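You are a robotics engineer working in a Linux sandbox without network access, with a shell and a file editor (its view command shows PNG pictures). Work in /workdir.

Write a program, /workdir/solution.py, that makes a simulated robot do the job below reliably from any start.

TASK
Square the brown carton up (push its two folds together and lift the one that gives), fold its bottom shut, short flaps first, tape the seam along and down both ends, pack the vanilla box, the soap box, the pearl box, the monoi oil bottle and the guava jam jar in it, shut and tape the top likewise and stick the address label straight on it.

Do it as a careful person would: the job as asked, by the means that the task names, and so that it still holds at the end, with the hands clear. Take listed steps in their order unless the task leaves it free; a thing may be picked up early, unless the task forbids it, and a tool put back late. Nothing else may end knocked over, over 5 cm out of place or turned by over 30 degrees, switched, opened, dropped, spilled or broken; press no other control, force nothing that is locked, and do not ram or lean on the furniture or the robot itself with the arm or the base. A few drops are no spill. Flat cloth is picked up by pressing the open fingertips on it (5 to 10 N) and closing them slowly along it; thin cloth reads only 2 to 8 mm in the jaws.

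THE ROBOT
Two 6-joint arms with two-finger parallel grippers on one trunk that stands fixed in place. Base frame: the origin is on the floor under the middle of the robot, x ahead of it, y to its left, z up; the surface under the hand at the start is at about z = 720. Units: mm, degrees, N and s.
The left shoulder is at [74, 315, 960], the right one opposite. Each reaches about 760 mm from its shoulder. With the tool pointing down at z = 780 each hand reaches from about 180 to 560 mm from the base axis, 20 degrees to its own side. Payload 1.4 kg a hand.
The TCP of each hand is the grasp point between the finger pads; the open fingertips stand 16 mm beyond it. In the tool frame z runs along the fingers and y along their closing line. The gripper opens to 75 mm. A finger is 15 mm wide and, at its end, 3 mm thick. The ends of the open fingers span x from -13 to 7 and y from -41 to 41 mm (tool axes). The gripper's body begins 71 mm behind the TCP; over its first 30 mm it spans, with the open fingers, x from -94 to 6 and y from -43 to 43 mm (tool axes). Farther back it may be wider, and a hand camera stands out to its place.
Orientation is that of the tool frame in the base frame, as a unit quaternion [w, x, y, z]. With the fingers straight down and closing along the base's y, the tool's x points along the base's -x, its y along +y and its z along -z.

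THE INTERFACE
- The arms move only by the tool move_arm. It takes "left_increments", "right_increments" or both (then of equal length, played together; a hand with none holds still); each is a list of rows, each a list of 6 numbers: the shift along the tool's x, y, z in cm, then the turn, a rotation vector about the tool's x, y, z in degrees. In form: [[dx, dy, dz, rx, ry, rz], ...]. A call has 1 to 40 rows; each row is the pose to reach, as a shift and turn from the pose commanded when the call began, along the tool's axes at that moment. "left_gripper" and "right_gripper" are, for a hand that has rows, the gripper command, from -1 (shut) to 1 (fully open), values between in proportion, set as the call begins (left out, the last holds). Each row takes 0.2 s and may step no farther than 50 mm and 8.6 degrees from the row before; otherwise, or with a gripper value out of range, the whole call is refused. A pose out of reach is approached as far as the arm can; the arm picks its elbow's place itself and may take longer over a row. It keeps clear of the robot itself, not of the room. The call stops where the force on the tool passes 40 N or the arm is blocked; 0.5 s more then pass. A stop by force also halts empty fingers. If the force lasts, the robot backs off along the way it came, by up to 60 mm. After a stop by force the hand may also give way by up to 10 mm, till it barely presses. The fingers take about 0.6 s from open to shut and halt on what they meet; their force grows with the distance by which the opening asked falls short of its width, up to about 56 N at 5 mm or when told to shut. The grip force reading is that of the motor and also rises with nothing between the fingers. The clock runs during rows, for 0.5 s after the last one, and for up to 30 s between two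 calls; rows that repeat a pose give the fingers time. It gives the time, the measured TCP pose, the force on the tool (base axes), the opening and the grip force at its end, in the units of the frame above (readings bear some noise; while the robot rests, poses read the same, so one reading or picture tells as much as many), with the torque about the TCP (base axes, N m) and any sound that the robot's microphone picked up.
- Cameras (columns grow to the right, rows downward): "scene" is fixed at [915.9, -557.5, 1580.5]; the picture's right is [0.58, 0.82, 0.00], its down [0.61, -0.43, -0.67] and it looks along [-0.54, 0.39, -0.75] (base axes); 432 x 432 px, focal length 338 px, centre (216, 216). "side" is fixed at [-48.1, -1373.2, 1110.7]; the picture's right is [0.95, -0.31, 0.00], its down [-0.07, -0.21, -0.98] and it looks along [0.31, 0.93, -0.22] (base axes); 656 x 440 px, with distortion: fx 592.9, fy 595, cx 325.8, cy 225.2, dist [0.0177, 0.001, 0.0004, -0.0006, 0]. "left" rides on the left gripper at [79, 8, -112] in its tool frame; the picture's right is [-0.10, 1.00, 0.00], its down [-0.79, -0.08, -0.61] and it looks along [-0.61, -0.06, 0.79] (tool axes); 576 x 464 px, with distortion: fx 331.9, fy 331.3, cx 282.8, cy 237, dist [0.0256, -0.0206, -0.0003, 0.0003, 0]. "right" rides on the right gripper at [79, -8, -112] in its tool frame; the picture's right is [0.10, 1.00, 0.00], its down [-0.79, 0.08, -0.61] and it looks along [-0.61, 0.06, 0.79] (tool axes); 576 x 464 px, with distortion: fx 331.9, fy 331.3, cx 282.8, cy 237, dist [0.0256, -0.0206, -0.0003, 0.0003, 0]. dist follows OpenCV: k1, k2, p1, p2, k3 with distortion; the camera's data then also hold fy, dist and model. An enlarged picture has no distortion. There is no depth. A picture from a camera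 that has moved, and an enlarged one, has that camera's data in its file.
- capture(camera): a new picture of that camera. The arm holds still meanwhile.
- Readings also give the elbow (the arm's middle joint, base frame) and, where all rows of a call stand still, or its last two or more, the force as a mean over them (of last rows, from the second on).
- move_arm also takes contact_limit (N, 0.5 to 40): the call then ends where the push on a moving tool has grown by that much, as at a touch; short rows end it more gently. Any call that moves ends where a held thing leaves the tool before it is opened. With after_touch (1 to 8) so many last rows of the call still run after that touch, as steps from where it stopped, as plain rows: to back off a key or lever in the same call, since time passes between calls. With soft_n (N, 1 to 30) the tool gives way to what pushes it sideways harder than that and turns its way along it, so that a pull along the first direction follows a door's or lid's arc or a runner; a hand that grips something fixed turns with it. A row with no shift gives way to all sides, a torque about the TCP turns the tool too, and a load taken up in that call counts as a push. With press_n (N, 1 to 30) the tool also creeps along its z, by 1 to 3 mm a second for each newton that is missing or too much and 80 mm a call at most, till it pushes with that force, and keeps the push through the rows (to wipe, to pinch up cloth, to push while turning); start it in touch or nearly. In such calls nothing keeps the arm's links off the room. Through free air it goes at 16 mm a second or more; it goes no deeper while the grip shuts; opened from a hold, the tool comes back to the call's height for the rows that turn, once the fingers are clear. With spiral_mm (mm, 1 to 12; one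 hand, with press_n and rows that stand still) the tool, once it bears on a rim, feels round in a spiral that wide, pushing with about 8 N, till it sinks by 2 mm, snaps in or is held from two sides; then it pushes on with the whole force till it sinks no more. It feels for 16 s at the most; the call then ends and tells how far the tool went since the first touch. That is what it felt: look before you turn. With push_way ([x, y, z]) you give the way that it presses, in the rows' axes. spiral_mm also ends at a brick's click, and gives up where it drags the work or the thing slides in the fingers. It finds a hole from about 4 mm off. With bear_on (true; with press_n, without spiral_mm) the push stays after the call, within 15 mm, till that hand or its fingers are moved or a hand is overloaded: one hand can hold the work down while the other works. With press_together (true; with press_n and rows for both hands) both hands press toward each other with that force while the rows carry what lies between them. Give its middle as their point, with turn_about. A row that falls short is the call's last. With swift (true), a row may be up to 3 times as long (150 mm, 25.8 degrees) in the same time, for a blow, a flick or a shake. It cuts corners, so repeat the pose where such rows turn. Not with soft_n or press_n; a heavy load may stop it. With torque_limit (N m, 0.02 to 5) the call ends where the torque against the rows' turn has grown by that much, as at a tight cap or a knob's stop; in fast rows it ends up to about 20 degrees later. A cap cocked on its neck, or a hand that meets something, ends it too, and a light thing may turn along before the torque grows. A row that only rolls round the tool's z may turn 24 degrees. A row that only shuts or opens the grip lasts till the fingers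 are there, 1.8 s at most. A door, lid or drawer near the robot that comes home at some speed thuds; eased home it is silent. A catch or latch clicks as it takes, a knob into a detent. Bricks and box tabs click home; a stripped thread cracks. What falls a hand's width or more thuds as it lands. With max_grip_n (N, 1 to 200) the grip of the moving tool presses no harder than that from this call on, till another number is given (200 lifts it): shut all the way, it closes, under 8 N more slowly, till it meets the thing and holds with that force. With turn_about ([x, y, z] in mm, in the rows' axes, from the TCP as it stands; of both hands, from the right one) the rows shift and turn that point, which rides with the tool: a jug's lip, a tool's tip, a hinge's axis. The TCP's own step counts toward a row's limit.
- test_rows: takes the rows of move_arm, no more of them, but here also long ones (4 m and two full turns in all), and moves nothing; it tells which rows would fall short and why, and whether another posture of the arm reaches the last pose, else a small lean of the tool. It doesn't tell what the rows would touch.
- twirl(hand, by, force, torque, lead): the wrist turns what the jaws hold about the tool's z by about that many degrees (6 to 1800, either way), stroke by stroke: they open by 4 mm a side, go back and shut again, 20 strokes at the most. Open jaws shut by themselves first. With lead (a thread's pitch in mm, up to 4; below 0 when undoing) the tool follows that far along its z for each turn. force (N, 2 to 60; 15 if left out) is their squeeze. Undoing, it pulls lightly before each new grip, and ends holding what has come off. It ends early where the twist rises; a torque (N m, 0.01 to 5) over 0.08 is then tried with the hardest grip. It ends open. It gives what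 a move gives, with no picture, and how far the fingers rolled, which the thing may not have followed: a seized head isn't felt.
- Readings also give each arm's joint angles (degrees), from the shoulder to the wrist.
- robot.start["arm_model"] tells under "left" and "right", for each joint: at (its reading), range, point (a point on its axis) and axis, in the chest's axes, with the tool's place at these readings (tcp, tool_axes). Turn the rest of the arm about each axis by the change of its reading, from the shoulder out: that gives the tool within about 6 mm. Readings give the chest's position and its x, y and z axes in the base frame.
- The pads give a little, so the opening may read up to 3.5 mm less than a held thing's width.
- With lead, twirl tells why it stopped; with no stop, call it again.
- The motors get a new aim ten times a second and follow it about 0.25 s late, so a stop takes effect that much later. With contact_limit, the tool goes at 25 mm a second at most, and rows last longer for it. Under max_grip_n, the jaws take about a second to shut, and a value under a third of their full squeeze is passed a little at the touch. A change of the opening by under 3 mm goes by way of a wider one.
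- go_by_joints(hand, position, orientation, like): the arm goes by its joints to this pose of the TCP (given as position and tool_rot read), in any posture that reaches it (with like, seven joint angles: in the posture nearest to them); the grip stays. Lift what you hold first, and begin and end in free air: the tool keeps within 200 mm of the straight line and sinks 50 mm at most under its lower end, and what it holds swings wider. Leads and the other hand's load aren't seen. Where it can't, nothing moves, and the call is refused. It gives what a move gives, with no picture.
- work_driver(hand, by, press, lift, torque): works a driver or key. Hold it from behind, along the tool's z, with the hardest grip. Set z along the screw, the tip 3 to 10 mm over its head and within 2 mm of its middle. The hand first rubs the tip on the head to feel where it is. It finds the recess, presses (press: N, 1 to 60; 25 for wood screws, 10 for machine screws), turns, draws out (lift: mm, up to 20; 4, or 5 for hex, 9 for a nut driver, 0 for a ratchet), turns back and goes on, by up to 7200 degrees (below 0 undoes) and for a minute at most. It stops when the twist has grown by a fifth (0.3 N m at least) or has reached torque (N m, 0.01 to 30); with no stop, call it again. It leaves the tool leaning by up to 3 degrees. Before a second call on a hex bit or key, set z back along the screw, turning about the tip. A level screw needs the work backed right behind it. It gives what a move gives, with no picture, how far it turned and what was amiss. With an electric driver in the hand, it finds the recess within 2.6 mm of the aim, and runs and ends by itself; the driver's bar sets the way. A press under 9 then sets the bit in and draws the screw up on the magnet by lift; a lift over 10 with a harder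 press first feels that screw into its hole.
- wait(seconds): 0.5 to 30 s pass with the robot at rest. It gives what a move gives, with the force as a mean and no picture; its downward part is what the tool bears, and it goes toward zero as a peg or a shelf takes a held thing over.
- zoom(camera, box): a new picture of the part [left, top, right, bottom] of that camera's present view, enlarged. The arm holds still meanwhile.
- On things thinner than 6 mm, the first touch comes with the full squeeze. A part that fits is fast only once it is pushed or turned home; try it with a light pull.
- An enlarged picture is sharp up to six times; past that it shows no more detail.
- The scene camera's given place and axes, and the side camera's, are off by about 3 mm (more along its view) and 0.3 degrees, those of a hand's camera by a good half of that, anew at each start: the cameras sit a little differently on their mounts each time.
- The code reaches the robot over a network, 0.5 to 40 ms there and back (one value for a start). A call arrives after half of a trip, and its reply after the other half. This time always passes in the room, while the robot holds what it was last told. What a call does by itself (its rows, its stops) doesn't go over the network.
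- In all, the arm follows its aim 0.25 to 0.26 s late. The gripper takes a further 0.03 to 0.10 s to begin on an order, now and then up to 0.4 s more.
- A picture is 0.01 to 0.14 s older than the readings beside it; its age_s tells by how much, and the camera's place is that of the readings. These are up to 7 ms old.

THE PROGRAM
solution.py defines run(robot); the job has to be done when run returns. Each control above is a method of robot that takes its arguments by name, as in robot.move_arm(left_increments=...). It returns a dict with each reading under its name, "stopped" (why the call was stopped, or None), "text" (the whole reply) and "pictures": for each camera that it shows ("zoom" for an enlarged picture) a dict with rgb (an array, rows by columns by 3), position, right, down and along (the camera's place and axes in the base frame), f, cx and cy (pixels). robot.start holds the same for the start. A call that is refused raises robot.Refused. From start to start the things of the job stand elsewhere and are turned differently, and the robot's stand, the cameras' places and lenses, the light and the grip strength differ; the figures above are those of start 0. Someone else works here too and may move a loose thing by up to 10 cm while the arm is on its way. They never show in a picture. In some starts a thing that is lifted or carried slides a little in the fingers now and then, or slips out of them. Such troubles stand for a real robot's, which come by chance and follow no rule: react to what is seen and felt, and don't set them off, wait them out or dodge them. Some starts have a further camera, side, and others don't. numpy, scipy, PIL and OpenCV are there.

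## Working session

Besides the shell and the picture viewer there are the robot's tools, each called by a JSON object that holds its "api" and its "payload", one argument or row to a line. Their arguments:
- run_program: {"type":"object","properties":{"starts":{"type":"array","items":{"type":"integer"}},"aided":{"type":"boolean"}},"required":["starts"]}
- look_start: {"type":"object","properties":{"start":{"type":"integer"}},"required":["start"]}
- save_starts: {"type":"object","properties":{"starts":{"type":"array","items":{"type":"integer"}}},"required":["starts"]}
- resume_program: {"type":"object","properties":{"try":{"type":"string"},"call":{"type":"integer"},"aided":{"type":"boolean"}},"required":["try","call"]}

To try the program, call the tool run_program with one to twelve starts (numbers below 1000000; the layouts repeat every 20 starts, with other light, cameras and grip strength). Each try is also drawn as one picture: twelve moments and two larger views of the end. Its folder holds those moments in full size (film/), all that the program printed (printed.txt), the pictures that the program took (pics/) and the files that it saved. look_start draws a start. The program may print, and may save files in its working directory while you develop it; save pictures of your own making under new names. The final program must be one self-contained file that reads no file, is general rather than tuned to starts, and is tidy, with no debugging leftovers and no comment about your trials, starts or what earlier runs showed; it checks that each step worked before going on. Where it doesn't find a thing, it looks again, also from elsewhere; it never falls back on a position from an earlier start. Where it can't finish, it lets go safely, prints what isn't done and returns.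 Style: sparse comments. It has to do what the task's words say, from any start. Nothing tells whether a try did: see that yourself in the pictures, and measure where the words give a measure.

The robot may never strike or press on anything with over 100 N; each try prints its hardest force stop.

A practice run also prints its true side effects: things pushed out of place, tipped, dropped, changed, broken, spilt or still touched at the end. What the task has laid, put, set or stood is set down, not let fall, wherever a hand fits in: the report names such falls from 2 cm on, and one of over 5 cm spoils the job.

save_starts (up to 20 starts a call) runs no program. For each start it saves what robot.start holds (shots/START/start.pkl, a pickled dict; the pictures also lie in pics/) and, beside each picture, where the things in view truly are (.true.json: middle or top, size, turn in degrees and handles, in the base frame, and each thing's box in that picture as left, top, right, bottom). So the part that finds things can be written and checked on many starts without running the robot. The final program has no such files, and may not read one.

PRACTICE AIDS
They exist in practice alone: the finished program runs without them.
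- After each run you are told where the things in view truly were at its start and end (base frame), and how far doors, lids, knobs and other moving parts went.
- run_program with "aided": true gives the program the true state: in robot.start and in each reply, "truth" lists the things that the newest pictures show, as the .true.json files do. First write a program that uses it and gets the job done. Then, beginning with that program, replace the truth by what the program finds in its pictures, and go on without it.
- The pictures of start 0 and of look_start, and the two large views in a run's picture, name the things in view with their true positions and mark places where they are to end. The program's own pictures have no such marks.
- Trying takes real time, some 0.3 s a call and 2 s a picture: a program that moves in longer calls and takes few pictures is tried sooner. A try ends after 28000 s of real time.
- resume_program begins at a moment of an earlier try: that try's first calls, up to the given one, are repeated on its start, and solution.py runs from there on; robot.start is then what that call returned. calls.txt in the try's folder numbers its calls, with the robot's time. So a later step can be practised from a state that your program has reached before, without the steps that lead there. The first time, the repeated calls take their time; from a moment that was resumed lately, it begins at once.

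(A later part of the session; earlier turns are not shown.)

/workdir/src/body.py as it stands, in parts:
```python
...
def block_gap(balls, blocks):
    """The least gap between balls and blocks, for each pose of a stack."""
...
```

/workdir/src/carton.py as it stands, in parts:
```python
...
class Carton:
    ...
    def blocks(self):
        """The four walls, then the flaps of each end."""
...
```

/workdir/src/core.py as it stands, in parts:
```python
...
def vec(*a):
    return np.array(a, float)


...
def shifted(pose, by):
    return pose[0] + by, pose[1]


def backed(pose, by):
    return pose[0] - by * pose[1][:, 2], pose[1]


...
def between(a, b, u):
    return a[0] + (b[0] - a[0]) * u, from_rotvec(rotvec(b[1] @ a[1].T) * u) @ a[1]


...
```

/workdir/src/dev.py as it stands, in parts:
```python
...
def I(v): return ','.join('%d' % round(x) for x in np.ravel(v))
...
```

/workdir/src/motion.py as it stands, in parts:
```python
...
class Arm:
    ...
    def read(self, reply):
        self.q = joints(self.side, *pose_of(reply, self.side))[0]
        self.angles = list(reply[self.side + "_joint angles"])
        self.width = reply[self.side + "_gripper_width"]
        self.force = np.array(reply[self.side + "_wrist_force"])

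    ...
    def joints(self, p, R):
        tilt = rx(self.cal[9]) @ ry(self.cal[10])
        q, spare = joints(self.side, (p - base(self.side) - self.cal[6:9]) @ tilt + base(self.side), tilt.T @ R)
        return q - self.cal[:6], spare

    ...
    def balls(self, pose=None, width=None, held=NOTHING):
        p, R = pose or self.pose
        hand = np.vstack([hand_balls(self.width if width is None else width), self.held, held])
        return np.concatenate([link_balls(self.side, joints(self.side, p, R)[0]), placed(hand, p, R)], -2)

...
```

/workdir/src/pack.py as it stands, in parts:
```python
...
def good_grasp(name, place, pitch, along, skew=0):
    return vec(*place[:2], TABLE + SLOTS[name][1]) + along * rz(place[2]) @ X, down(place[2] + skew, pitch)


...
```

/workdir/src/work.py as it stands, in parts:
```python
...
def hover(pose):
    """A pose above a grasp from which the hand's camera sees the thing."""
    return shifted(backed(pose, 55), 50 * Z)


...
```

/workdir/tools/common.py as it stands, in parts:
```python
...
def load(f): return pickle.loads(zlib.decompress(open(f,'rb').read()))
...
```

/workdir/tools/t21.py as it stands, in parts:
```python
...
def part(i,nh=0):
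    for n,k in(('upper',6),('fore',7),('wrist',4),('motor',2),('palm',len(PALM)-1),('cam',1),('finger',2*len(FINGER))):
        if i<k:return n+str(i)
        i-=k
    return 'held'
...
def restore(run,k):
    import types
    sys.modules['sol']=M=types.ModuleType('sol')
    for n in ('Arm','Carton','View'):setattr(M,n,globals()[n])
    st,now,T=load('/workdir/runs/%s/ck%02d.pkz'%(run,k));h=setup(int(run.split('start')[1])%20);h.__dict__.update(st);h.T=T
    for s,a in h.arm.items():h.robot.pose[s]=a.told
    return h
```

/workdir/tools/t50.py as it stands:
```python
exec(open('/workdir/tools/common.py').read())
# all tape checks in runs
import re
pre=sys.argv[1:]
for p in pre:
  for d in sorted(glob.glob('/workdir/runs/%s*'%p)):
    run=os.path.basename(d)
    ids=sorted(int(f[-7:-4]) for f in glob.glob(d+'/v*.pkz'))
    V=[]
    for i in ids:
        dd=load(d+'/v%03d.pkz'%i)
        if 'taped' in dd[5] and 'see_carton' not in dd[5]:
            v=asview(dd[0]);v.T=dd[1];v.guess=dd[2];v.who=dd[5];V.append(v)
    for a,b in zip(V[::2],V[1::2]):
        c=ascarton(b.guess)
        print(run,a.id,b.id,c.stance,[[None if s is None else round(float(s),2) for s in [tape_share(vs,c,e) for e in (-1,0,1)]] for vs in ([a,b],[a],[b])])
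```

```bash
cd /workdir && sed -n 1,356p src/motion.py; sed -n 175,186p src/pack.py
```

```text
# Moving

FRICTION = vec(0.18, 0.55, 0.58, 0.55, 0.55, 0.3)
STIFFNESS = vec(80, 80, 80, 10, 10, 10) * np.pi / 180
BACKLASH = 0.08
MOST_LEAD = 93
ROWS = 40
BODY = ((25, 0, 828), (138, 426, 30)), ((0, 0, 1200), (40, 40, 400)), ((60, 300, 920), (50, 50, 70)), ((60, -300, 920), (50, 50, 70))
NOTHING = np.zeros((0, 4))


def each(value, side):
    return value[side] if isinstance(value, dict) else value


def true_pose(side, q, lag, cal):
    """cal: six joint offsets, the shift and tilt of the arm's base, and the shift and turn of the camera on its mount."""
    p, R, _ = forward(side, q + cal[:6] - BACKLASH * lag)
    tilt = rx(cal[9]) @ ry(cal[10])
    return (p - base(side)) @ tilt.T + base(side) + cal[6:9], tilt @ R


def home_pose(side, swing):
    turn = rz(SIGN[side] * swing)
    return base(side) + turn @ vec(175, 180 * SIGN[side], 50), turn @ down(-25 * SIGN[side], 10)


class Arm:
    """One arm: its calibration, what it was last told and where it truly is."""

    def __init__(self, side, reply):
        self.side = side
        self.cal = np.zeros(17)
        self.lag = np.zeros(6)
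        self.bias = np.zeros(6)
        self.thing = self.load = self.push = self.hold = None
        self.held, self.gripped, self.unsure = NOTHING, 0.0, False
        self.read(reply)
        self.told = pose_of(reply, side)
        self.aim = self.pose

    def read(self, reply):
        self.q = joints(self.side, *pose_of(reply, self.side))[0]
        self.angles = list(reply[self.side + "_joint angles"])
        self.width = reply[self.side + "_gripper_width"]
        self.force = np.array(reply[self.side + "_wrist_force"])

    @property
    def pose(self):
        return true_pose(self.side, self.q, self.lag, self.cal)

    @property
    def miss(self):
        return self.pose[0] - self.aim[0]

    @property
    def laden(self):
        """Whether its load bends the arm so much that its camera is off."""
        return self.load is not None and self.load[0][2] > 2

    def joints(self, p, R):
        tilt = rx(self.cal[9]) @ ry(self.cal[10])
        q, spare = joints(self.side, (p - base(self.side) - self.cal[6:9]) @ tilt + base(self.side), tilt.T @ R)
        return q - self.cal[:6], spare

    def motor(self, p, R):
        return self.joints(p, R)[0]

    def margin(self, p, R):
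        """The least distance from a limit, in degrees; negative out of reach."""
        q, spare = self.joints(p, R)
        return np.minimum(spare / 2, np.minimum(q - LIMITS[:, 0], LIMITS[:, 1] - q).min(-1))

    def balls(self, pose=None, width=None, held=NOTHING):
        p, R = pose or self.pose
        hand = np.vstack([hand_balls(self.width if width is None else width), self.held, held])
        return np.concatenate([link_balls(self.side, joints(self.side, p, R)[0]), placed(hand, p, R)], -2)

    def give(self, q, R, *loads):
        """How far the soft joints must be led to bear a load or to push; each is (force, point of the tool)."""
        J, lead = jacobian(self.side, q), np.zeros(6)
        for force, point in filter(None, loads):
            lead += (J[:3].T @ force * 180 / np.pi + J[3:].T @ np.cross(R @ point, force)) / 1000 / STIFFNESS
        return lead

    def lead(self, pose, *loads):
        """How far the command lies beyond the pose; the robot takes too long a lead for a blocked arm."""
        q = self.motor(*pose)
        return np.linalg.norm(jacobian(self.side, q)[:3] @ self.give(q, pose[1], *loads))

    def order(self, p, R):
        q = self.motor(p, R)
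        self.lag = np.clip(self.lag + (q - self.motor(*self.aim)) / 0.2, -1, 1)
        self.aim = (p, R)
        give = self.give(q, R, self.load, self.push) * MOST_LEAD / max(self.lead(self.aim, self.load, self.push), MOST_LEAD)
        q = q + (FRICTION + BACKLASH) * self.lag + self.bias + give
        return forward(self.side, np.clip(q, LIMITS[:, 0] + 0.3, LIMITS[:, 1] - 0.3))[:2]


class Mover:
    """Moves the arms to true poses and keeps them clear of what is known to stand about."""

    def __init__(self, robot):
        self.robot = robot
        self.arm = {side: Arm(side, robot.start) for side in SIGN}
        self.left, self.right = self.arm["left"], self.arm["right"]
        self.blocks = {"robot": [(vec(*centre), np.eye(3), vec(*half)) for centre, half in BODY]}
        self.homes = {side: home_pose(side, 0) for side in SIGN}
        self.dice = np.random.default_rng(0)
        self.heard = ""

    def take(self, reply):
        for arm in self.arm.values():
            arm.read(reply)
        self.heard += "".join(re.findall(r"heard:(.*)", reply["text"]))
        return reply

    def wait(self, seconds):
        self.take(self.robot.wait(seconds=seconds))

    def in_steps(self, orders):
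        """The commanded poses, with more between them where a row would be too long."""
        poses = {side: [self.arm[side].told] + path for side, path in orders.items()}
        fine = {side: [] for side in poses}
        for k in range(min(map(len, orders.values()))):
            n = int(np.ceil(max(max(d / 48, a / 8.3, 1) for d, a in (apart(p[k], p[k + 1]) for p in poses.values()))))
            for side, p in poses.items():
                fine[side] += [between(p[k], p[k + 1], (i + 1) / n) for i in range(n)]
        return fine

    def increments(self, orders):
        steps = {side: [relative(self.arm[side].told, pose) for pose in path[:ROWS]] for side, path in orders.items()}
        return {side + "_increments": [np.r_[p / 10, rotvec(R)].tolist() for p, R in rows] for side, rows in steps.items()}

    def leave_out_short(self, orders):
        """Replaces each row that would fall short by the one before it."""
        text = self.robot.test_rows(**self.increments(orders))["text"]
        for side, rows in re.findall(r"(left|right) hand would fall short: row ([\d, ]+)", text):
            for k in map(int, rows.replace(",", " ").split()):
                orders[side][k - 1] = orders[side][k - 2] if k > 1 else self.arm[side].told

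    def after_stop(self, reply, moving, going_on):
        """A stop makes the measured pose the commanded one, for both arms."""
        for side, arm in self.arm.items():
            arm.told = pose_of(reply, side)
        for side, arm in self.arm.items():
            if side not in moving and arm.push:
                self.send({side: [arm.order(*arm.aim)]}, {}, {})
            elif not going_on:
                arm.aim, arm.bias = arm.pose, np.zeros(6)

    def send(self, orders, grip, options):
        """Plays commanded poses; False if the robot stopped short of their end."""
        goals, cuts = {side: path[-1] for side, path in orders.items()}, 0
        options = dict(options, **{side + "_gripper": float(np.clip(width / 37.5 - 1, -1, 1)) for side, width in grip.items()})
        while all(orders.values()) and cuts < 5:
            orders = self.in_steps(orders)
            reply = self.take(self.robot.move_arm(**self.increments(orders), **options))
            ended = re.search(r"(?:stopped in|as far as the arm can:) row (\d+)", reply["text"])
            done, stop = int(ended.group(1)) if ended else ROWS, reply["stopped"] or ""
            short = dict(re.findall(r"(left|right) hand out of reach.*?short by ([\d.]+) mm", reply["text"]))
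            for side, path in orders.items():
                arm = self.arm[side]
                before, last = ([arm.told] + path[:done])[-2:]
                arm.told = between(last, before, min(float(short.get(side, 0)) / max(apart(last, before)[0], 0.1), 1))
                arm.unsure |= side in short
            if stop:
                self.after_stop(reply, orders, "held thing left" in stop)
            for arm in (self.arm[side] for side in orders):
                if len(arm.held) and arm.width < arm.gripped - 6:
                    arm.aim = arm.pose
                    raise Slipped("a thing has slipped out of the %s hand" % arm.side)
            if stop and "held thing left" not in stop:
                return False
            orders = {side: path[min(done, len(path)) - bool(stop):] for side, path in orders.items()}
            cuts += bool(short or stop)
            if short and all(orders.values()):
                self.leave_out_short(orders)
        lost = [self.arm[side] for side, goal in goals.items() if apart(self.arm[side].told, goal)[0] > 10]
        for arm in lost:
            arm.aim, arm.bias = arm.pose, np.zeros(6)
        return not lost

    def resume_track(self, arm):
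        """After a row that fell short, only a move by the joints tells what the arm is commanded to."""
        pose = forward(arm.side, arm.q)[:2]
        x, y, z, w = Rotation.from_matrix(pose[1]).as_quat()
        try:
            self.take(self.robot.go_by_joints(hand=arm.side, position=pose[0].tolist(), orientation=[w, x, y, z], like=arm.angles))
            arm.told, arm.aim, arm.unsure = pose, arm.pose, False
        except self.robot.Refused:
            pass

    def move(self, left=None, right=None, speed=150, turn=35, grip=None, hold=0, **options):
        """Takes the tools through their waypoints, in step with each other."""
        paths = {side: [self.arm[side].aim] + (path if isinstance(path, list) else [path])
                 for side, path in (("left", left), ("right", right)) if path is not None}
        longest = max(map(len, paths.values()))
        paths = {side: path + path[-1:] * (longest - len(path)) for side, path in paths.items()}
        times = np.cumsum([0] + [max(max(d / speed, a / turn, 1e-4) for d, a in (apart(p[k], p[k + 1]) for p in paths.values()))
                                 for k in range(longest - 1)])
        orders = {side: [] for side in paths}
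        for t in np.linspace(0, times[-1], int(np.ceil(times[-1] / 0.2)) + 1)[1:]:
            k = min(np.searchsorted(times, t - 1e-9), longest - 1) - 1
            for side, path in paths.items():
                orders[side].append(self.arm[side].order(*between(path[k], path[k + 1], (t - times[k]) / (times[k + 1] - times[k]))))
        return self.send({side: rows + rows[-1:] * hold for side, rows in orders.items()}, grip or {}, options)

    def go(self, side, path, width=None, **options):
        return self.move(**{side: path}, grip=None if width is None else {side: width}, **options)

    def grip(self, side, width, force=200):
        self.send({side: [self.arm[side].told] * 4}, {side: width}, {"max_grip_n": force})
        self.arm[side].gripped = self.arm[side].width
        return self.arm[side].width

    def settle(self, *sides, tol=1.5):
        """Takes out what is left between the aim and the pose reached; for free air only."""
        for _ in range(2):
            todo = {}
            for side in sides:
                arm = self.arm[side]
                d, a = apart(arm.pose, arm.aim)
                q, spare = arm.joints(*arm.aim)
                # At full stretch, a small miss of the tool is a large one of the joints
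                if (d > tol or a > tol / 2) and spare > 5:
                    miss = q + BACKLASH * arm.lag - arm.q
                    arm.bias = (arm.bias + miss) * 6 / max(abs(arm.bias + miss).max(), 6)
                    arm.lag = np.where(abs(miss) > 0.1, np.sign(miss), arm.lag)
                    todo[side] = arm.aim
            if todo:
                self.move(**todo)

    def relax(self, *sides):
        for side in sides or SIGN:
            self.arm[side].push = None

    def clearance(self, balls, skip=(), also=()):
        """For each pose, an arm's gap to the table, to the things about and to its own upper part."""
        own, balls = gap(balls[..., 1:6:2, :], balls[..., 19:, :]), balls[..., 6:, :]
        body = balls[..., :13 + len(PALM), :] if "table" in skip else balls
        return np.min([own, (body[..., 2] - body[..., 3]).min(-1) - TABLE, self.distance(balls, skip, also)], 0)

    def distance(self, balls, skip=(), also=()):
        return block_gap(balls, [block for name, blocks in self.blocks.items() if name not in skip for block in blocks] + list(also))

    def room(self, paths, width=0, skip=("carton", "table"), alone=False, also=(), held=NOTHING):
        """How well the poses suit, in mm: the least of reach, clearance and the gap between the arms."""
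        poses = {side: stack(path) for side, path in paths.items()}
        least = min(2.5 * self.arm[side].margin(*pose).min() for side, pose in poses.items())
        if least < -10:
            return least - 30
        balls = {side: self.arm[side].balls(pose, each(width, side), held if side == list(paths)[-1] else NOTHING) for side, pose in poses.items()}
        for some in balls.values():
            least = min(least, self.clearance(some, skip, also).min())
        if not alone:
            pair = [balls[side] if side in balls else self.arm[side].balls() for side in SIGN]
            least = min(least, gap(*pair).min() - 30)
        return least

    def room_to_push(self, side, pose, push):
        """The robot refuses a command that comes near its body, and the command for a push lies well beyond the pose."""
        arm = self.arm[side]
        q = arm.motor(*pose)
        commands = forward(side, q + np.linspace(0, 1, 5)[:, None] * arm.give(q, pose[1], push))[:2]
        return min(block_gap(arm.balls(commands, 0)[:, 6:], self.blocks["robot"]).min() + 3, (MOST_LEAD + 26 - arm.lead(pose, push)) / 2)

    def choose(self, score, *ranges, enough=12, cost=None):
        """The best of all combinations, and its room: room counts up to enough, less the cost.

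        A score may yield several rooms, the quick ones first; the least counts. Options early in their ranges cost less.
        """
        cost = cost or (lambda *option: 0.4 * sum(list(values).index(value) for values, value in zip(ranges, option)))
        best, chosen = -np.inf, None
        for option in sorted(itertools.product(*ranges), key=lambda option: cost(*option)):
            price, room = cost(*option), np.inf
            if enough - price <= best:
                break
            rooms = score(*option)
            for part in [rooms] if np.isscalar(rooms) else rooms:
                room = min(room, part)
                if room - price <= best:
                    break
            else:
                best, chosen = min(room, enough) - price, (option, room)
        return chosen

    def way(self, side, goal, width, skip):
        """Poses of a free way to the goal, straight in the joints between up to two turning points."""
        arm, other = self.arm[side], self.arm[OTHER[side]].balls()
        a, b = joints(side, *arm.aim)[0], joints(side, *goal)[0]

        def sample(vias, n=7):
            nodes = np.vstack([a, vias, b])
            return np.vstack([np.linspace(nodes[k], nodes[k + 1], n + 1)[1:] for k in range(3)])

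        def cost(vias):
            q = np.vstack([a, sample(vias)])
            p, R, _ = forward(side, q)
            balls = arm.balls((p, R), width)
            free = np.minimum(self.clearance(balls, skip), gap(balls[:, ::2], other[::2]) - 35)
            steps = np.linalg.norm(np.diff(p, axis=0), axis=1) + 1.5 * np.linalg.norm(np.diff(q, axis=0), axis=1)
            run = np.r_[0, np.cumsum(steps)]
            need = np.minimum(32, np.minimum(free[0] + 0.15 * run, free[-1] + 0.15 * (run[-1] - run)))
            short = np.maximum(need - free, 0).max() + np.maximum(3 - arm.margin(p, R)[1:-1], 0).max()
            return 40 * short + run[-1] + 3 * max(steps.max() - 90, 0), short

        def raised(pose, up):
            lean = leaning(heading(pose[0] - base(side)), up / 8)
            return joints(side, pose[0] + up * Z, lean @ pose[1])[0]

        best = np.array([a + (b - a) / 3, b + (a - b) / 3])
        value, short = cost(best)
        if short > 1:
            tries = [np.array([raised(arm.aim, u), raised(goal, v)]) for u in (10, 70, 140, 220) for v in (10, 70, 140, 220)]
            for k in range(240):
                if k >= len(tries) and short < 1 and k > 40:
                    break
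                vias = tries[k] if k < len(tries) else best + self.dice.normal(size=(2, 6)) * self.dice.choice([4, 10, 22])
                vias = np.clip(vias, LIMITS[:, 0] + 6, LIMITS[:, 1] - 12)
                found = cost(vias)
                if found[0] < value:
                    best, (value, short) = vias, found
        return list(zip(*forward(side, sample(best))[:2]))[:-1] + [goal]

    def travel(self, side, goal, width=None, skip=(), speed=230, turn=45):
        arm = self.arm[side]
        arm.push, arm.bias = None, np.zeros(6)
        for attempt in range(4):
            if arm.unsure:
                self.resume_track(arm)
            if not self.go(side, self.way(side, goal, max(arm.width, width or 0), skip), width, speed=speed, turn=turn):
                self.go(side, shifted(arm.aim, vec(-15, 25 * SIGN[side], 25)))
            elif attempt or np.linalg.norm(arm.miss) < 16:
                return
            else:
                arm.unsure = True
        raise Trouble("the %s arm found no free way" % side)

    def arrive(self, goals, width=None):
        """Brings one hand or both to their goals, with the other arm out of the way."""
        def clear(side):
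            return gap(self.arm[side].balls(goals[side], each(width, side)), self.arm[OTHER[side]].balls())

        order = sorted(goals, key=clear, reverse=True)
        if clear(order[0]) < 90 and not self.arm[OTHER[order[0]]].push:
            self.home(OTHER[order[0]])
        for side in order:
            self.travel(side, goals[side], each(width, side))

    def home(self, *sides):
        for side in sorted(sides or SIGN, key=lambda s: -self.arm[s].aim[0][1] * SIGN[s]):
            if apart(self.arm[side].aim, self.homes[side])[0] > 20:
                self.travel(side, self.homes[side])
                    return self.stow(side, name, grip)
            except Slipped:
                inside = self.carton.covers(self.arm[side].pose[0])
                if not inside:
                    self.find_dropped(side, name)
        raise Trouble("the %s is not packed" % name)

    def turn_over(self):
        for _ in range(4):
            before = self.carton
            self.turn_carton(OVER, lambda carton: self.slot_room(carton, "right", "vanilla box"),
                             self.edge_range(400, 110), (-40, 0, -80, 40), (0, 10, -10))
```

```bash
cd /workdir && sed -n 1,40p tools/t21.py; grep -B2 -A1 "meet the robot's body" runs/078_start83/log.txt runs/078_start84/log.txt runs/079_start104/log.txt runs/082_start124/log.txt runs/082_start131/log.txt -h | cut -c1-150; grep -B3 -A1 -m3 "meet the robot's body" runs/079_start111/log.txt | cut -c1-150
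```

```text
import sys;sys.argv=sys.argv[:1];__name__='x';exec(open('tools/t20.py').read())
g=setup(0)
def show(side,path):
    for p in path:
        q,sp=g.arm[side].joints(*p);print(side[0],I(p[0]),'q',I(q),'spare %.0f'%sp,'m %.0f'%g.arm[side].margin(*p))
def part(i,nh=0):
    for n,k in(('upper',6),('fore',7),('wrist',4),('motor',2),('palm',len(PALM)-1),('cam',1),('finger',2*len(FINGER))):
        if i<k:return n+str(i)
        i-=k
    return 'held'
def why(s,paths,width=0,skip=("carton","table"),alone=False,also=(),held=NOTHING):
    out=[]
    for side,path in paths.items():
        P=stack(path);m=s.arm[side].margin(*P);k=m.argmin();q,sp=s.arm[side].joints(*path[k]);out.append((2.5*m[k],'reach %s#%d q%s sp%d'%(side[0],k,I(q),sp)))
        B=s.arm[side].balls(P,each(width,side),held if side==list(paths)[-1] else NOTHING)
        named=[(n,b) for n,bs in s.blocks.items() if n not in skip for b in bs]+[('also%d'%i,b) for i,b in enumerate(also)]
        for n,b in named:
            d=block_gap(B[:,6:,None,:],[b]);k,i=np.unravel_index(d.argmin(),d.shape);out.append((d.min(),'%s %s#%d %s'%(n,side[0],k,part(i+6))))
        d=B[:,6:19+len(PALM),2]-B[:,6:19+len(PALM),3]-TABLE;out.append((d.min(),'table'))
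    return ' | '.join('%d %s'%o for o in sorted(out)[:3])
def restore(run,k):
    import types
    sys.modules['sol']=M=types.ModuleType('sol')
    for n in ('Arm','Carton','View'):setattr(M,n,globals()[n])
    st,now,T=load('/workdir/runs/%s/ck%02d.pkz'%(run,k));h=setup(int(run.split('start')[1])%20);h.__dict__.update(st);h.T=T
    for s,a in h.arm.items():h.robot.pose[s]=a.told
    return h
m285 t540 lower/settle r e-2,-1,0 F0,0,2 w35  vani=402,-330,754,-4,1
m286 t541 put/lower r e0,0,0 F0,-1,2 w35  vani=405,-329,733,-4,1
  ! 544.9 ["right hand out of reach, approached as far as the arm can: row 6 (row 6: the arm would meet the robot's body; short by 7.0 mm and 0.0 degr
m288 t544 restage/put r e3,0,-8 F2,-1,-1  
--
m257 t480 lower/settle r e-2,1,-1 F1,0,1 w35  vani=360,-325,757,172,0
m258 t482 put/lower r e-2,2,-2 F0,0,1 w35  vani=361,-325,736,172,0
  ! 485.2 ["right hand out of reach, approached as far as the arm can: row 6 (row 6: the arm would meet the robot's body; short by 4.0 mm and 0.0 degr
m260 t485 restage/put r e2,1,-3 F2,1,-1  vani=362,-324,733,172,0
--
m258 t487 lower/settle r e0,1,-1 F-1,0,-2 w35  vani=358,-326,757,172,1
m259 t489 put/lower r e-2,1,-3 F-1,1,1 w35  vani=356,-326,734,172,0
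  ! 492.3 ["right hand out of reach, approached as far as the arm can: row 6 (row 6: the arm would meet the robot's body; short by 11.0 mm and 0.0 deg
m261 t492 restage/put r e0,0,0 F2,-1,-1  
--
m346 t550 lower/settle r e-2,0,0 F1,-1,-1 w35  
m347 t552 put/lower r e-1,0,-2 F-1,0,2 w35  vani=360,-331,735,172,1
  ! 555.3 ["right hand out of reach, approached as far as the arm can: row 6 (row 6: the arm would meet the robot's body; short by 19.0 mm and 0.0 deg
m349 t555 restage/put r e0,0,0 F2,-1,-1  
--
m518 t836 tape/shut_long l e-2,2,-6 F0,-1,5 T[142,2,15 b-1] R[144,0,12] btf=65 ftf=68
m519 t837 tape/shut_long l e-7,7,-10 F-1,0,8 T[142,2,15 b-1] R[145,0,12] btf=81 ftf=86
  ! 838.4 ["left hand out of reach, approached as far as the arm can: row 2 (row 2: the arm would meet the robot's body; short by 4.0 mm and 0.0 degre
  ! 838.4 ['every row is in reach']
m549 t966 tape/shut_long l e-2,2,-1 F0,0,1 T[148,6,24 b-1] R[148,3,23] 
m550 t968 tape/shut_long l e-6,3,-7 F0,1,5 T[148,6,24 b-1] R[149,3,23] btf=65 ftf=70
m551 t969 tape/shut_long l e-9,9,-11 F-1,0,8 T[148,6,24 b-1] R[149,3,23] btf=82 ftf=88
  ! 970.4 ["left hand out of reach, approached as far as the arm can: row 1 (row 1: the arm would meet the robot's body; short by 16.0 mm and 2.0 degr
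  ! 970.4 ["left hand would fall short: row 1, 2 (row 1: the arm would meet the robot's body; short by 20.0 mm and 2.0 degrees; no clear posture reach
m554 t971 tape/shut_long l e0,0,0 F-1,-2,10 T[148,6,24 b-1] R[149,3,23] btf=86 ftf=90
  ! 972.2 ["left hand out of reach, approached as far as the arm can: row 1 (row 1: the arm would meet the robot's body; short by 22.0 mm and 3.0 degr
  ! 972.2 ["left hand would fall short: row 1, 2, 3, 4, 5, 6, 7, 8 (row 1: the arm would meet the robot's body; short by 21.0 mm and 3.0 degrees; no c
```

```bash
cd /workdir && cat > tools/t70.py <<'EOF'
exec(open('tools/t21.py').read())
h=restore('082_start121',6)
def gaps(side,pose,w):
    B=h.arm[side].balls(pose,w)
    out=[]
    for k,b in enumerate(h.blocks['robot']):
        d=block_gap(B[6:,None,:],[b]);i=d.argmin();out.append('b%d %d %s %s'%(k,d.min(),part(i+6),I(B[6+i])))
    print(I(pose[0]),I(h.arm[side].joints(*pose)[0]),[o for o in out if int(o.split()[1])<60])
pose=good_grasp('pearl box',vec(334,300,16),34,-6)
for up in (0,25,45,57,70): gaps('left',shifted(pose,up*Z),75)
gaps('left',shifted(backed(pose,15),35*Z),75)
gaps('left',hover(pose),75)
for f in (0.3,0.5,0.7): gaps('left',between(hover(pose),shifted(backed(pose,15),35*Z),f),75)
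v=load('runs/082_start121/v089.pkz')[0]; gaps('left',v['arms']['left'][0],75)
EOF
python3 tools/t70.py; grep -n "def hover" -A3 src/*.py; sed -n 370,378p runs/082_start121/calls.txt | cut -c1-300
```

```text
328,298,743 5,18,158,-28,101,18 ['b0 10 cam0 195,260,797,21']
328,298,768 5,10,157,-18,101,18 ['b0 10 cam0 195,260,822,21']
328,298,788 5,4,156,-11,101,18 ['b0 10 cam0 195,260,842,21']
328,298,800 5,0,155,-6,101,18 ['b0 10 cam0 195,260,854,21']
328,298,813 5,-3,153,-2,101,18 ['b0 12 cam0 195,260,867,21']
320,296,790 6,1,157,-10,101,19 ['b0 2 cam0 187,258,844,21', 'b2 56 cam0 187,258,844,21']
299,290,839 8,-16,156,10,103,21 ['b0 13 cam0 165,252,892,21', 'b2 34 cam0 165,252,892,21']
305,292,824 7,-11,156,4,102,20 ['b0 0 cam0 172,253,878,21', 'b2 40 cam0 172,253,878,21']
309,293,815 7,-8,157,0,102,20 ['b0 -4 cam0 176,255,868,21', 'b2 45 cam0 176,255,868,21']
314,294,805 6,-4,157,-4,102,19 ['b0 -3 cam0 180,256,858,21', 'b2 49 cam0 180,256,858,21']
299,291,840 8,-16,155,10,103,21 ['b0 13 cam0 166,251,893,21', 'b2 34 cam0 166,251,893,21']
src/work.py:15:def hover(pose):
src/work.py-16-    """A pose above a grasp from which the hand's camera sees the thing."""
src/work.py-17-    return shifted(backed(pose, 55), 50 * Z)
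src/work.py-18-
370 613.2 s capture
371 614.2 s move_arm
372 614.2 s test_rows
373 615.1 s move_arm
374 615.8 s move_arm
375 615.9 s test_rows
376 617.8 s move_arm
377 622.7 s move_arm
378 624.5 s move_arm
```

```bash
cd /workdir && sed -n 570,590p runs/082_start120/log.txt | cut -c1-170; sed -n 186,310p src/pack.py; timeout 200 python3 tools/t50.py 082 | cut -c1-150
```

```text
== ck10 call 555 t894 cpu 9 14:05:51
== 10 to_label
  choose to_label/plan_label ['-12', '90'] 13
== ck11 call 555 t894 cpu 0 14:05:51
== 11 label
  choose take_label/plan_label ['-12', '90'] 13
m556 t898 arrive/travel l e-3,2,-2 F1,-1,2  
  find label [563.1 297.8  -0.1] 0.54 v[112]
m558 t900 label/take_label l e0,1,0 F0,1,3  
m559 t901 label/take_label l e0,1,0 F-1,0,2  
  ! 903.5 ['stopped in row 2 (left hand): the force on the tool passed its limit at 40 N (the readings are from after the stop); the commanded pose is now the measured on
  grip left 0.0
m561 t907 label/take_label l e-1,0,-9 F0,0,-2  addr=520,295,875,-94,45
m562 t909 home/travel r e2,-1,0 F-2,1,-2  
m563 t912 arrive/travel l e-2,2,-4 F-2,4,-1 w0  addr=434,-21,901,-80,45
  SAW v114 75 upright [422.2 -59.6  12.9] w88 90,90,90,90 90,90,90,90 off 0 
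m566 t913 label/lay_label l e-4,2,-4 F0,-1,2 w0  addr=436,-20,873,-80,41
m567 t914 lay_label/settle l e0,1,-1 F0,0,2 w0  addr=439,-21,877,-80,42
m568 t917 label/lay_label l e1,-2,8 F0,2,2 w0  addr=423,-30,847,-80,5
  choose lay_label/plan_dab ['90', '36', '90'] 13
m569 t920 lay_label/travel r e-1,-1,1 F-1,0,0  
                             self.edge_range(400, 110), (-40, 0, -80, 40), (0, 10, -10))
            self.carton.flaps[1] = 90
            self.home()
            self.see_carton(loose=(1.5, 8, 1), others=[self.carton.moved(before.place)])
            turned = gapes(self.zoom(self.carton.top(0, 0, 0), 220), self.carton)
            if turned or (turned is None and gapes(self.look("right", self.carton.top(0, 0, FLAP), 300, 0, 22), self.carton)):
                return
            self.note_carton(before.moved(self.carton.place))
        raise Trouble("the carton does not turn over")

    def pack_all(self):
        """The right hand puts the vanilla box at the far end; the carton is then turned about for the left hand."""
        for side, some, yaw in (("right", GOODS[:1], 0), ("left", GOODS[1:], -180)):
            s = SIGN[side]
            self.note_carton(self.carton.facing(yaw))
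            self.bring(lambda carton: self.slot_room(carton, side, *some[::-1]),
                       self.edge_range(400, 100), s * vec(100, 60, 140, 20, -20, 180), -s * vec(30, 20, 40, 10, 50), lift=0)
            for name in some:
                self.pack(side, name)

    def to_short(self):
        self.bring(self.short_room, self.edge_range(400, 95), (0, 30, -30, 60, -60), (-90, -80, -100), lift=0)

    def plan_dab(self, carton, turn, roll):
        lefts = [label_pose(carton, turn, roll, *at) for at in (LAYING[-1], LEAVING[-1])]
        ranges = (90, 120, 60), (36,), (60, 30, 90)
        return self.choose(lambda *option: self.room({"left": lefts, "right": [dab_pose(carton, *option, h) for h in (0, 0)]}, {"left": 10, "right": 0}) - 10,
                           *ranges, enough=10)

    def plan_label(self, carton):
        def score(turn, roll):
            grasp = label_grasp(self.places["label"], turn, roll)
            yield self.room({"left": [grasp, hover(grasp), shifted(grasp, 120 * Z)]}, 34, ("label", "table", "carton"), True, [carton.bulk()])
            yield self.room({"left": [label_pose(carton, turn, roll, *at) for at in LAYING[::3] + LEAVING[-1:]]}, 10, alone=True)
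            yield self.plan_dab(carton, turn, roll)[1]

        return self.choose(score, (0, -12, 12), (90, -90), enough=10, cost=lambda turn, roll: 0.3 * abs(turn) + (roll < 0))

    def to_label(self):
        self.note_carton(self.carton.facing(0))
        if self.plan_label(self.carton)[1] < 5:
            self.carton.flaps[:] = 90
            self.slide(lambda carton: [self.plan_label(carton)[1] + 3],
                       self.edge_range(430, 110), (40, 0, 80, -40, 120), (-15, -5, -25, 5))

    def take_label(self):
        for _ in range(4):
            turn, roll = self.plan_label(self.carton)[0]
            self.arrive({"left": hover(label_grasp(self.places["label"], turn, roll))}, 34)
            if self.see_thing("left", "label"):
                break
        place = self.places["label"]
        self.go("left", label_grasp(place, turn, roll, -15, 4), speed=80)
        self.settle("left")
        self.go("left", label_grasp(place, turn, roll), speed=40)
        if np.linalg.norm(self.left.force) < 12:
            self.settle("left")
        self.grip("left", 0, 30)
        self.go("left", [label_grasp(place, turn, roll, *at) for at in ((9, 16), (2, 41), (-18, 120))], speed=35)
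        self.left.held = beads((0, 0, 10), vec(80, 0, -67) @ down(0, 60) @ rz(roll), 30)
        return turn, roll

    def lay_label(self, turn, roll):
        """Lays the label on a long flap; the right hand holds it there while the left draws out of the glue."""
        self.approach(lambda: ({"left": label_pose(self.carton, turn, roll, *LAYING[0])}, None), None, loose=(1, 1, 1))
        carton = self.carton
        self.go("left", label_pose(carton, turn, roll, *LAYING[1]))
        self.settle("left")
        self.go("left", [label_pose(carton, turn, roll, *at) for at in LAYING[2:]], speed=30, hold=1)
        self.left.held = NOTHING
        dab = self.plan_dab(carton, turn, roll)[0]
        self.travel("right", dab_pose(carton, *dab, 45, b=-20), 0)
        self.go("right", [dab_pose(carton, *dab, 35), dab_pose(carton, *dab, 12)], speed=80)
        self.settle("right")
        self.go("right", dab_pose(carton, *dab, 0), speed=30)
        self.right.push = -8 * Z, TIP
        self.go("right", dab_pose(carton, *dab, 0), speed=30, hold=2)
        self.grip("left", 10)
        self.go("left", [label_pose(carton, turn, roll, *at) for at in LEAVING], speed=20)
        self.go("left", shifted(self.left.aim, rz(carton.yaw) @ vec(-10, 60, 50)))
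        self.home("left")
        self.relax()
        self.go("right", dab_pose(carton, *dab, 70))
        self.home("right")

    def press_label(self, place):
        def pose(option, height, along):
            return dab_pose(self.carton, *option, height, a + along, b)

        a, b, _ = (place - self.carton.place) * [1, 1, 0] @ rz(self.carton.yaw)
        option = self.choose(lambda *option: self.room({"right": [pose(option, height, along) for height in (0, 45) for along in (-48, 48)]}, alone=True),
                             (90, 60, 30), (36,), (60, 30, 90))[0]
        self.travel("right", pose(option, 45, 48), 0)
        for along in np.linspace(48, -48, 6):
            self.go("right", [pose(option, 12, along), pose(option, -1, along)], speed=50)
            self.right.push = -6 * Z, TIP
            self.go("right", pose(option, 0, along), speed=30, hold=2)
            self.relax()
            self.go("right", pose(option, 15, along))
        self.go("right", pose(option, 70, -48))
        self.home()

    def label(self):
        for _ in range(4):
            self.lay_label(*self.take_label())
            middle = self.carton.top(0, LABEL_B, 0)
            views = [self.zoom(middle, 170), self.look("left", middle, 300, 0, -10)]
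            self.home()
            place, quality = find(views, "label", (*middle[:2], self.carton.yaw), (60, 60, 180), middle[2] - 75)
            if quality > FOUND:
                self.press_label(place)
                if abs(wrap(place[2] - self.carton.yaw, 90)) > 10:
                    raise Trouble("the label is askew")
                return
        raise Trouble("the label is not on the carton")

    def give_up(self):
        """Takes the hands off the work, puts back what they hold and clears them away."""
        self.relax()
        for side, arm in self.arm.items():
            self.go(side, shifted(arm.pose, 50 * Z), None if arm.load else max(arm.width, 30), speed=60)
        for side, arm in self.arm.items():
            if arm.load:
                self.put(side, arm.thing, self.gun_rest if arm.thing == "tape gun" else self.places[arm.thing], 75)
        self.home()
082_start120 54 55 legs [[1.0, 1.0, 1.0], [1.0, None, None], [None, 1.0, 1.0]]
082_start120 110 111 upright [[1.0, 1.0, None], [1.0, 1.0, None], [None, 1.0, None]]
082_start121 58 59 legs [[1.0, 1.0, None], [1.0, 1.0, None], [None, 1.0, None]]
082_start122 51 52 legs [[1.0, 1.0, 1.0], [1.0, 1.0, None], [None, 1.0, 1.0]]
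082_start122 103 104 upright [[1.0, 0.96, 1.0], [1.0, 1.0, None], [None, 0.96, 1.0]]
082_start122 110 111 upright [[1.0, 1.0, 1.0], [1.0, 1.0, None], [None, 1.0, 1.0]]
082_start123 58 59 legs [[1.0, 1.0, None], [1.0, 1.0, None], [None, 1.0, None]]
082_start123 117 118 upright [[1.0, 1.0, None], [1.0, 1.0, None], [None, 1.0, None]]
082_start124 75 76 legs [[1.0, 1.0, None], [1.0, 1.0, None], [1.0, 1.0, None]]
082_start124 138 139 upright [[1.0, 1.0, None], [1.0, 1.0, None], [1.0, 1.0, None]]
082_start125 51 52 legs [[1.0, 1.0, 1.0], [1.0, 1.0, None], [None, 1.0, 1.0]]
082_start125 109 110 upright [[1.0, 1.0, 1.0], [1.0, 1.0, None], [None, 1.0, 1.0]]
082_start126 55 56 legs [[1.0, 1.0, None], [1.0, 1.0, None], [1.0, 1.0, None]]
082_start127 58 59 legs [[1.0, 1.0, None], [1.0, 1.0, None], [None, 1.0, None]]
082_start127 117 118 upright [[1.0, 1.0, None], [1.0, 1.0, None], [None, 1.0, None]]
082_start128 61 62 legs [[1.0, 1.0, None], [1.0, 1.0, None], [1.0, 1.0, None]]
082_start128 118 119 upright [[1.0, 1.0, None], [1.0, 1.0, None], [None, 1.0, None]]
082_start129 54 55 legs [[1.0, 1.0, 1.0], [1.0, 1.0, None], [None, 1.0, 1.0]]
082_start129 106 107 upright [[1.0, 1.0, 1.0], [1.0, 1.0, None], [None, 1.0, 1.0]]
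082_start131 55 56 legs [[1.0, 1.0, None], [1.0, 1.0, None], [None, None, None]]
082_start131 114 115 upright [[1.0, 1.0, None], [1.0, 1.0, None], [None, None, None]]
082_start135 54 55 legs [[1.0, 1.0, 1.0], [1.0, 1.0, None], [None, 1.0, 1.0]]
082_start135 110 111 upright [[1.0, 1.0, 1.0], [1.0, 1.0, None], [None, 1.0, 1.0]]
```

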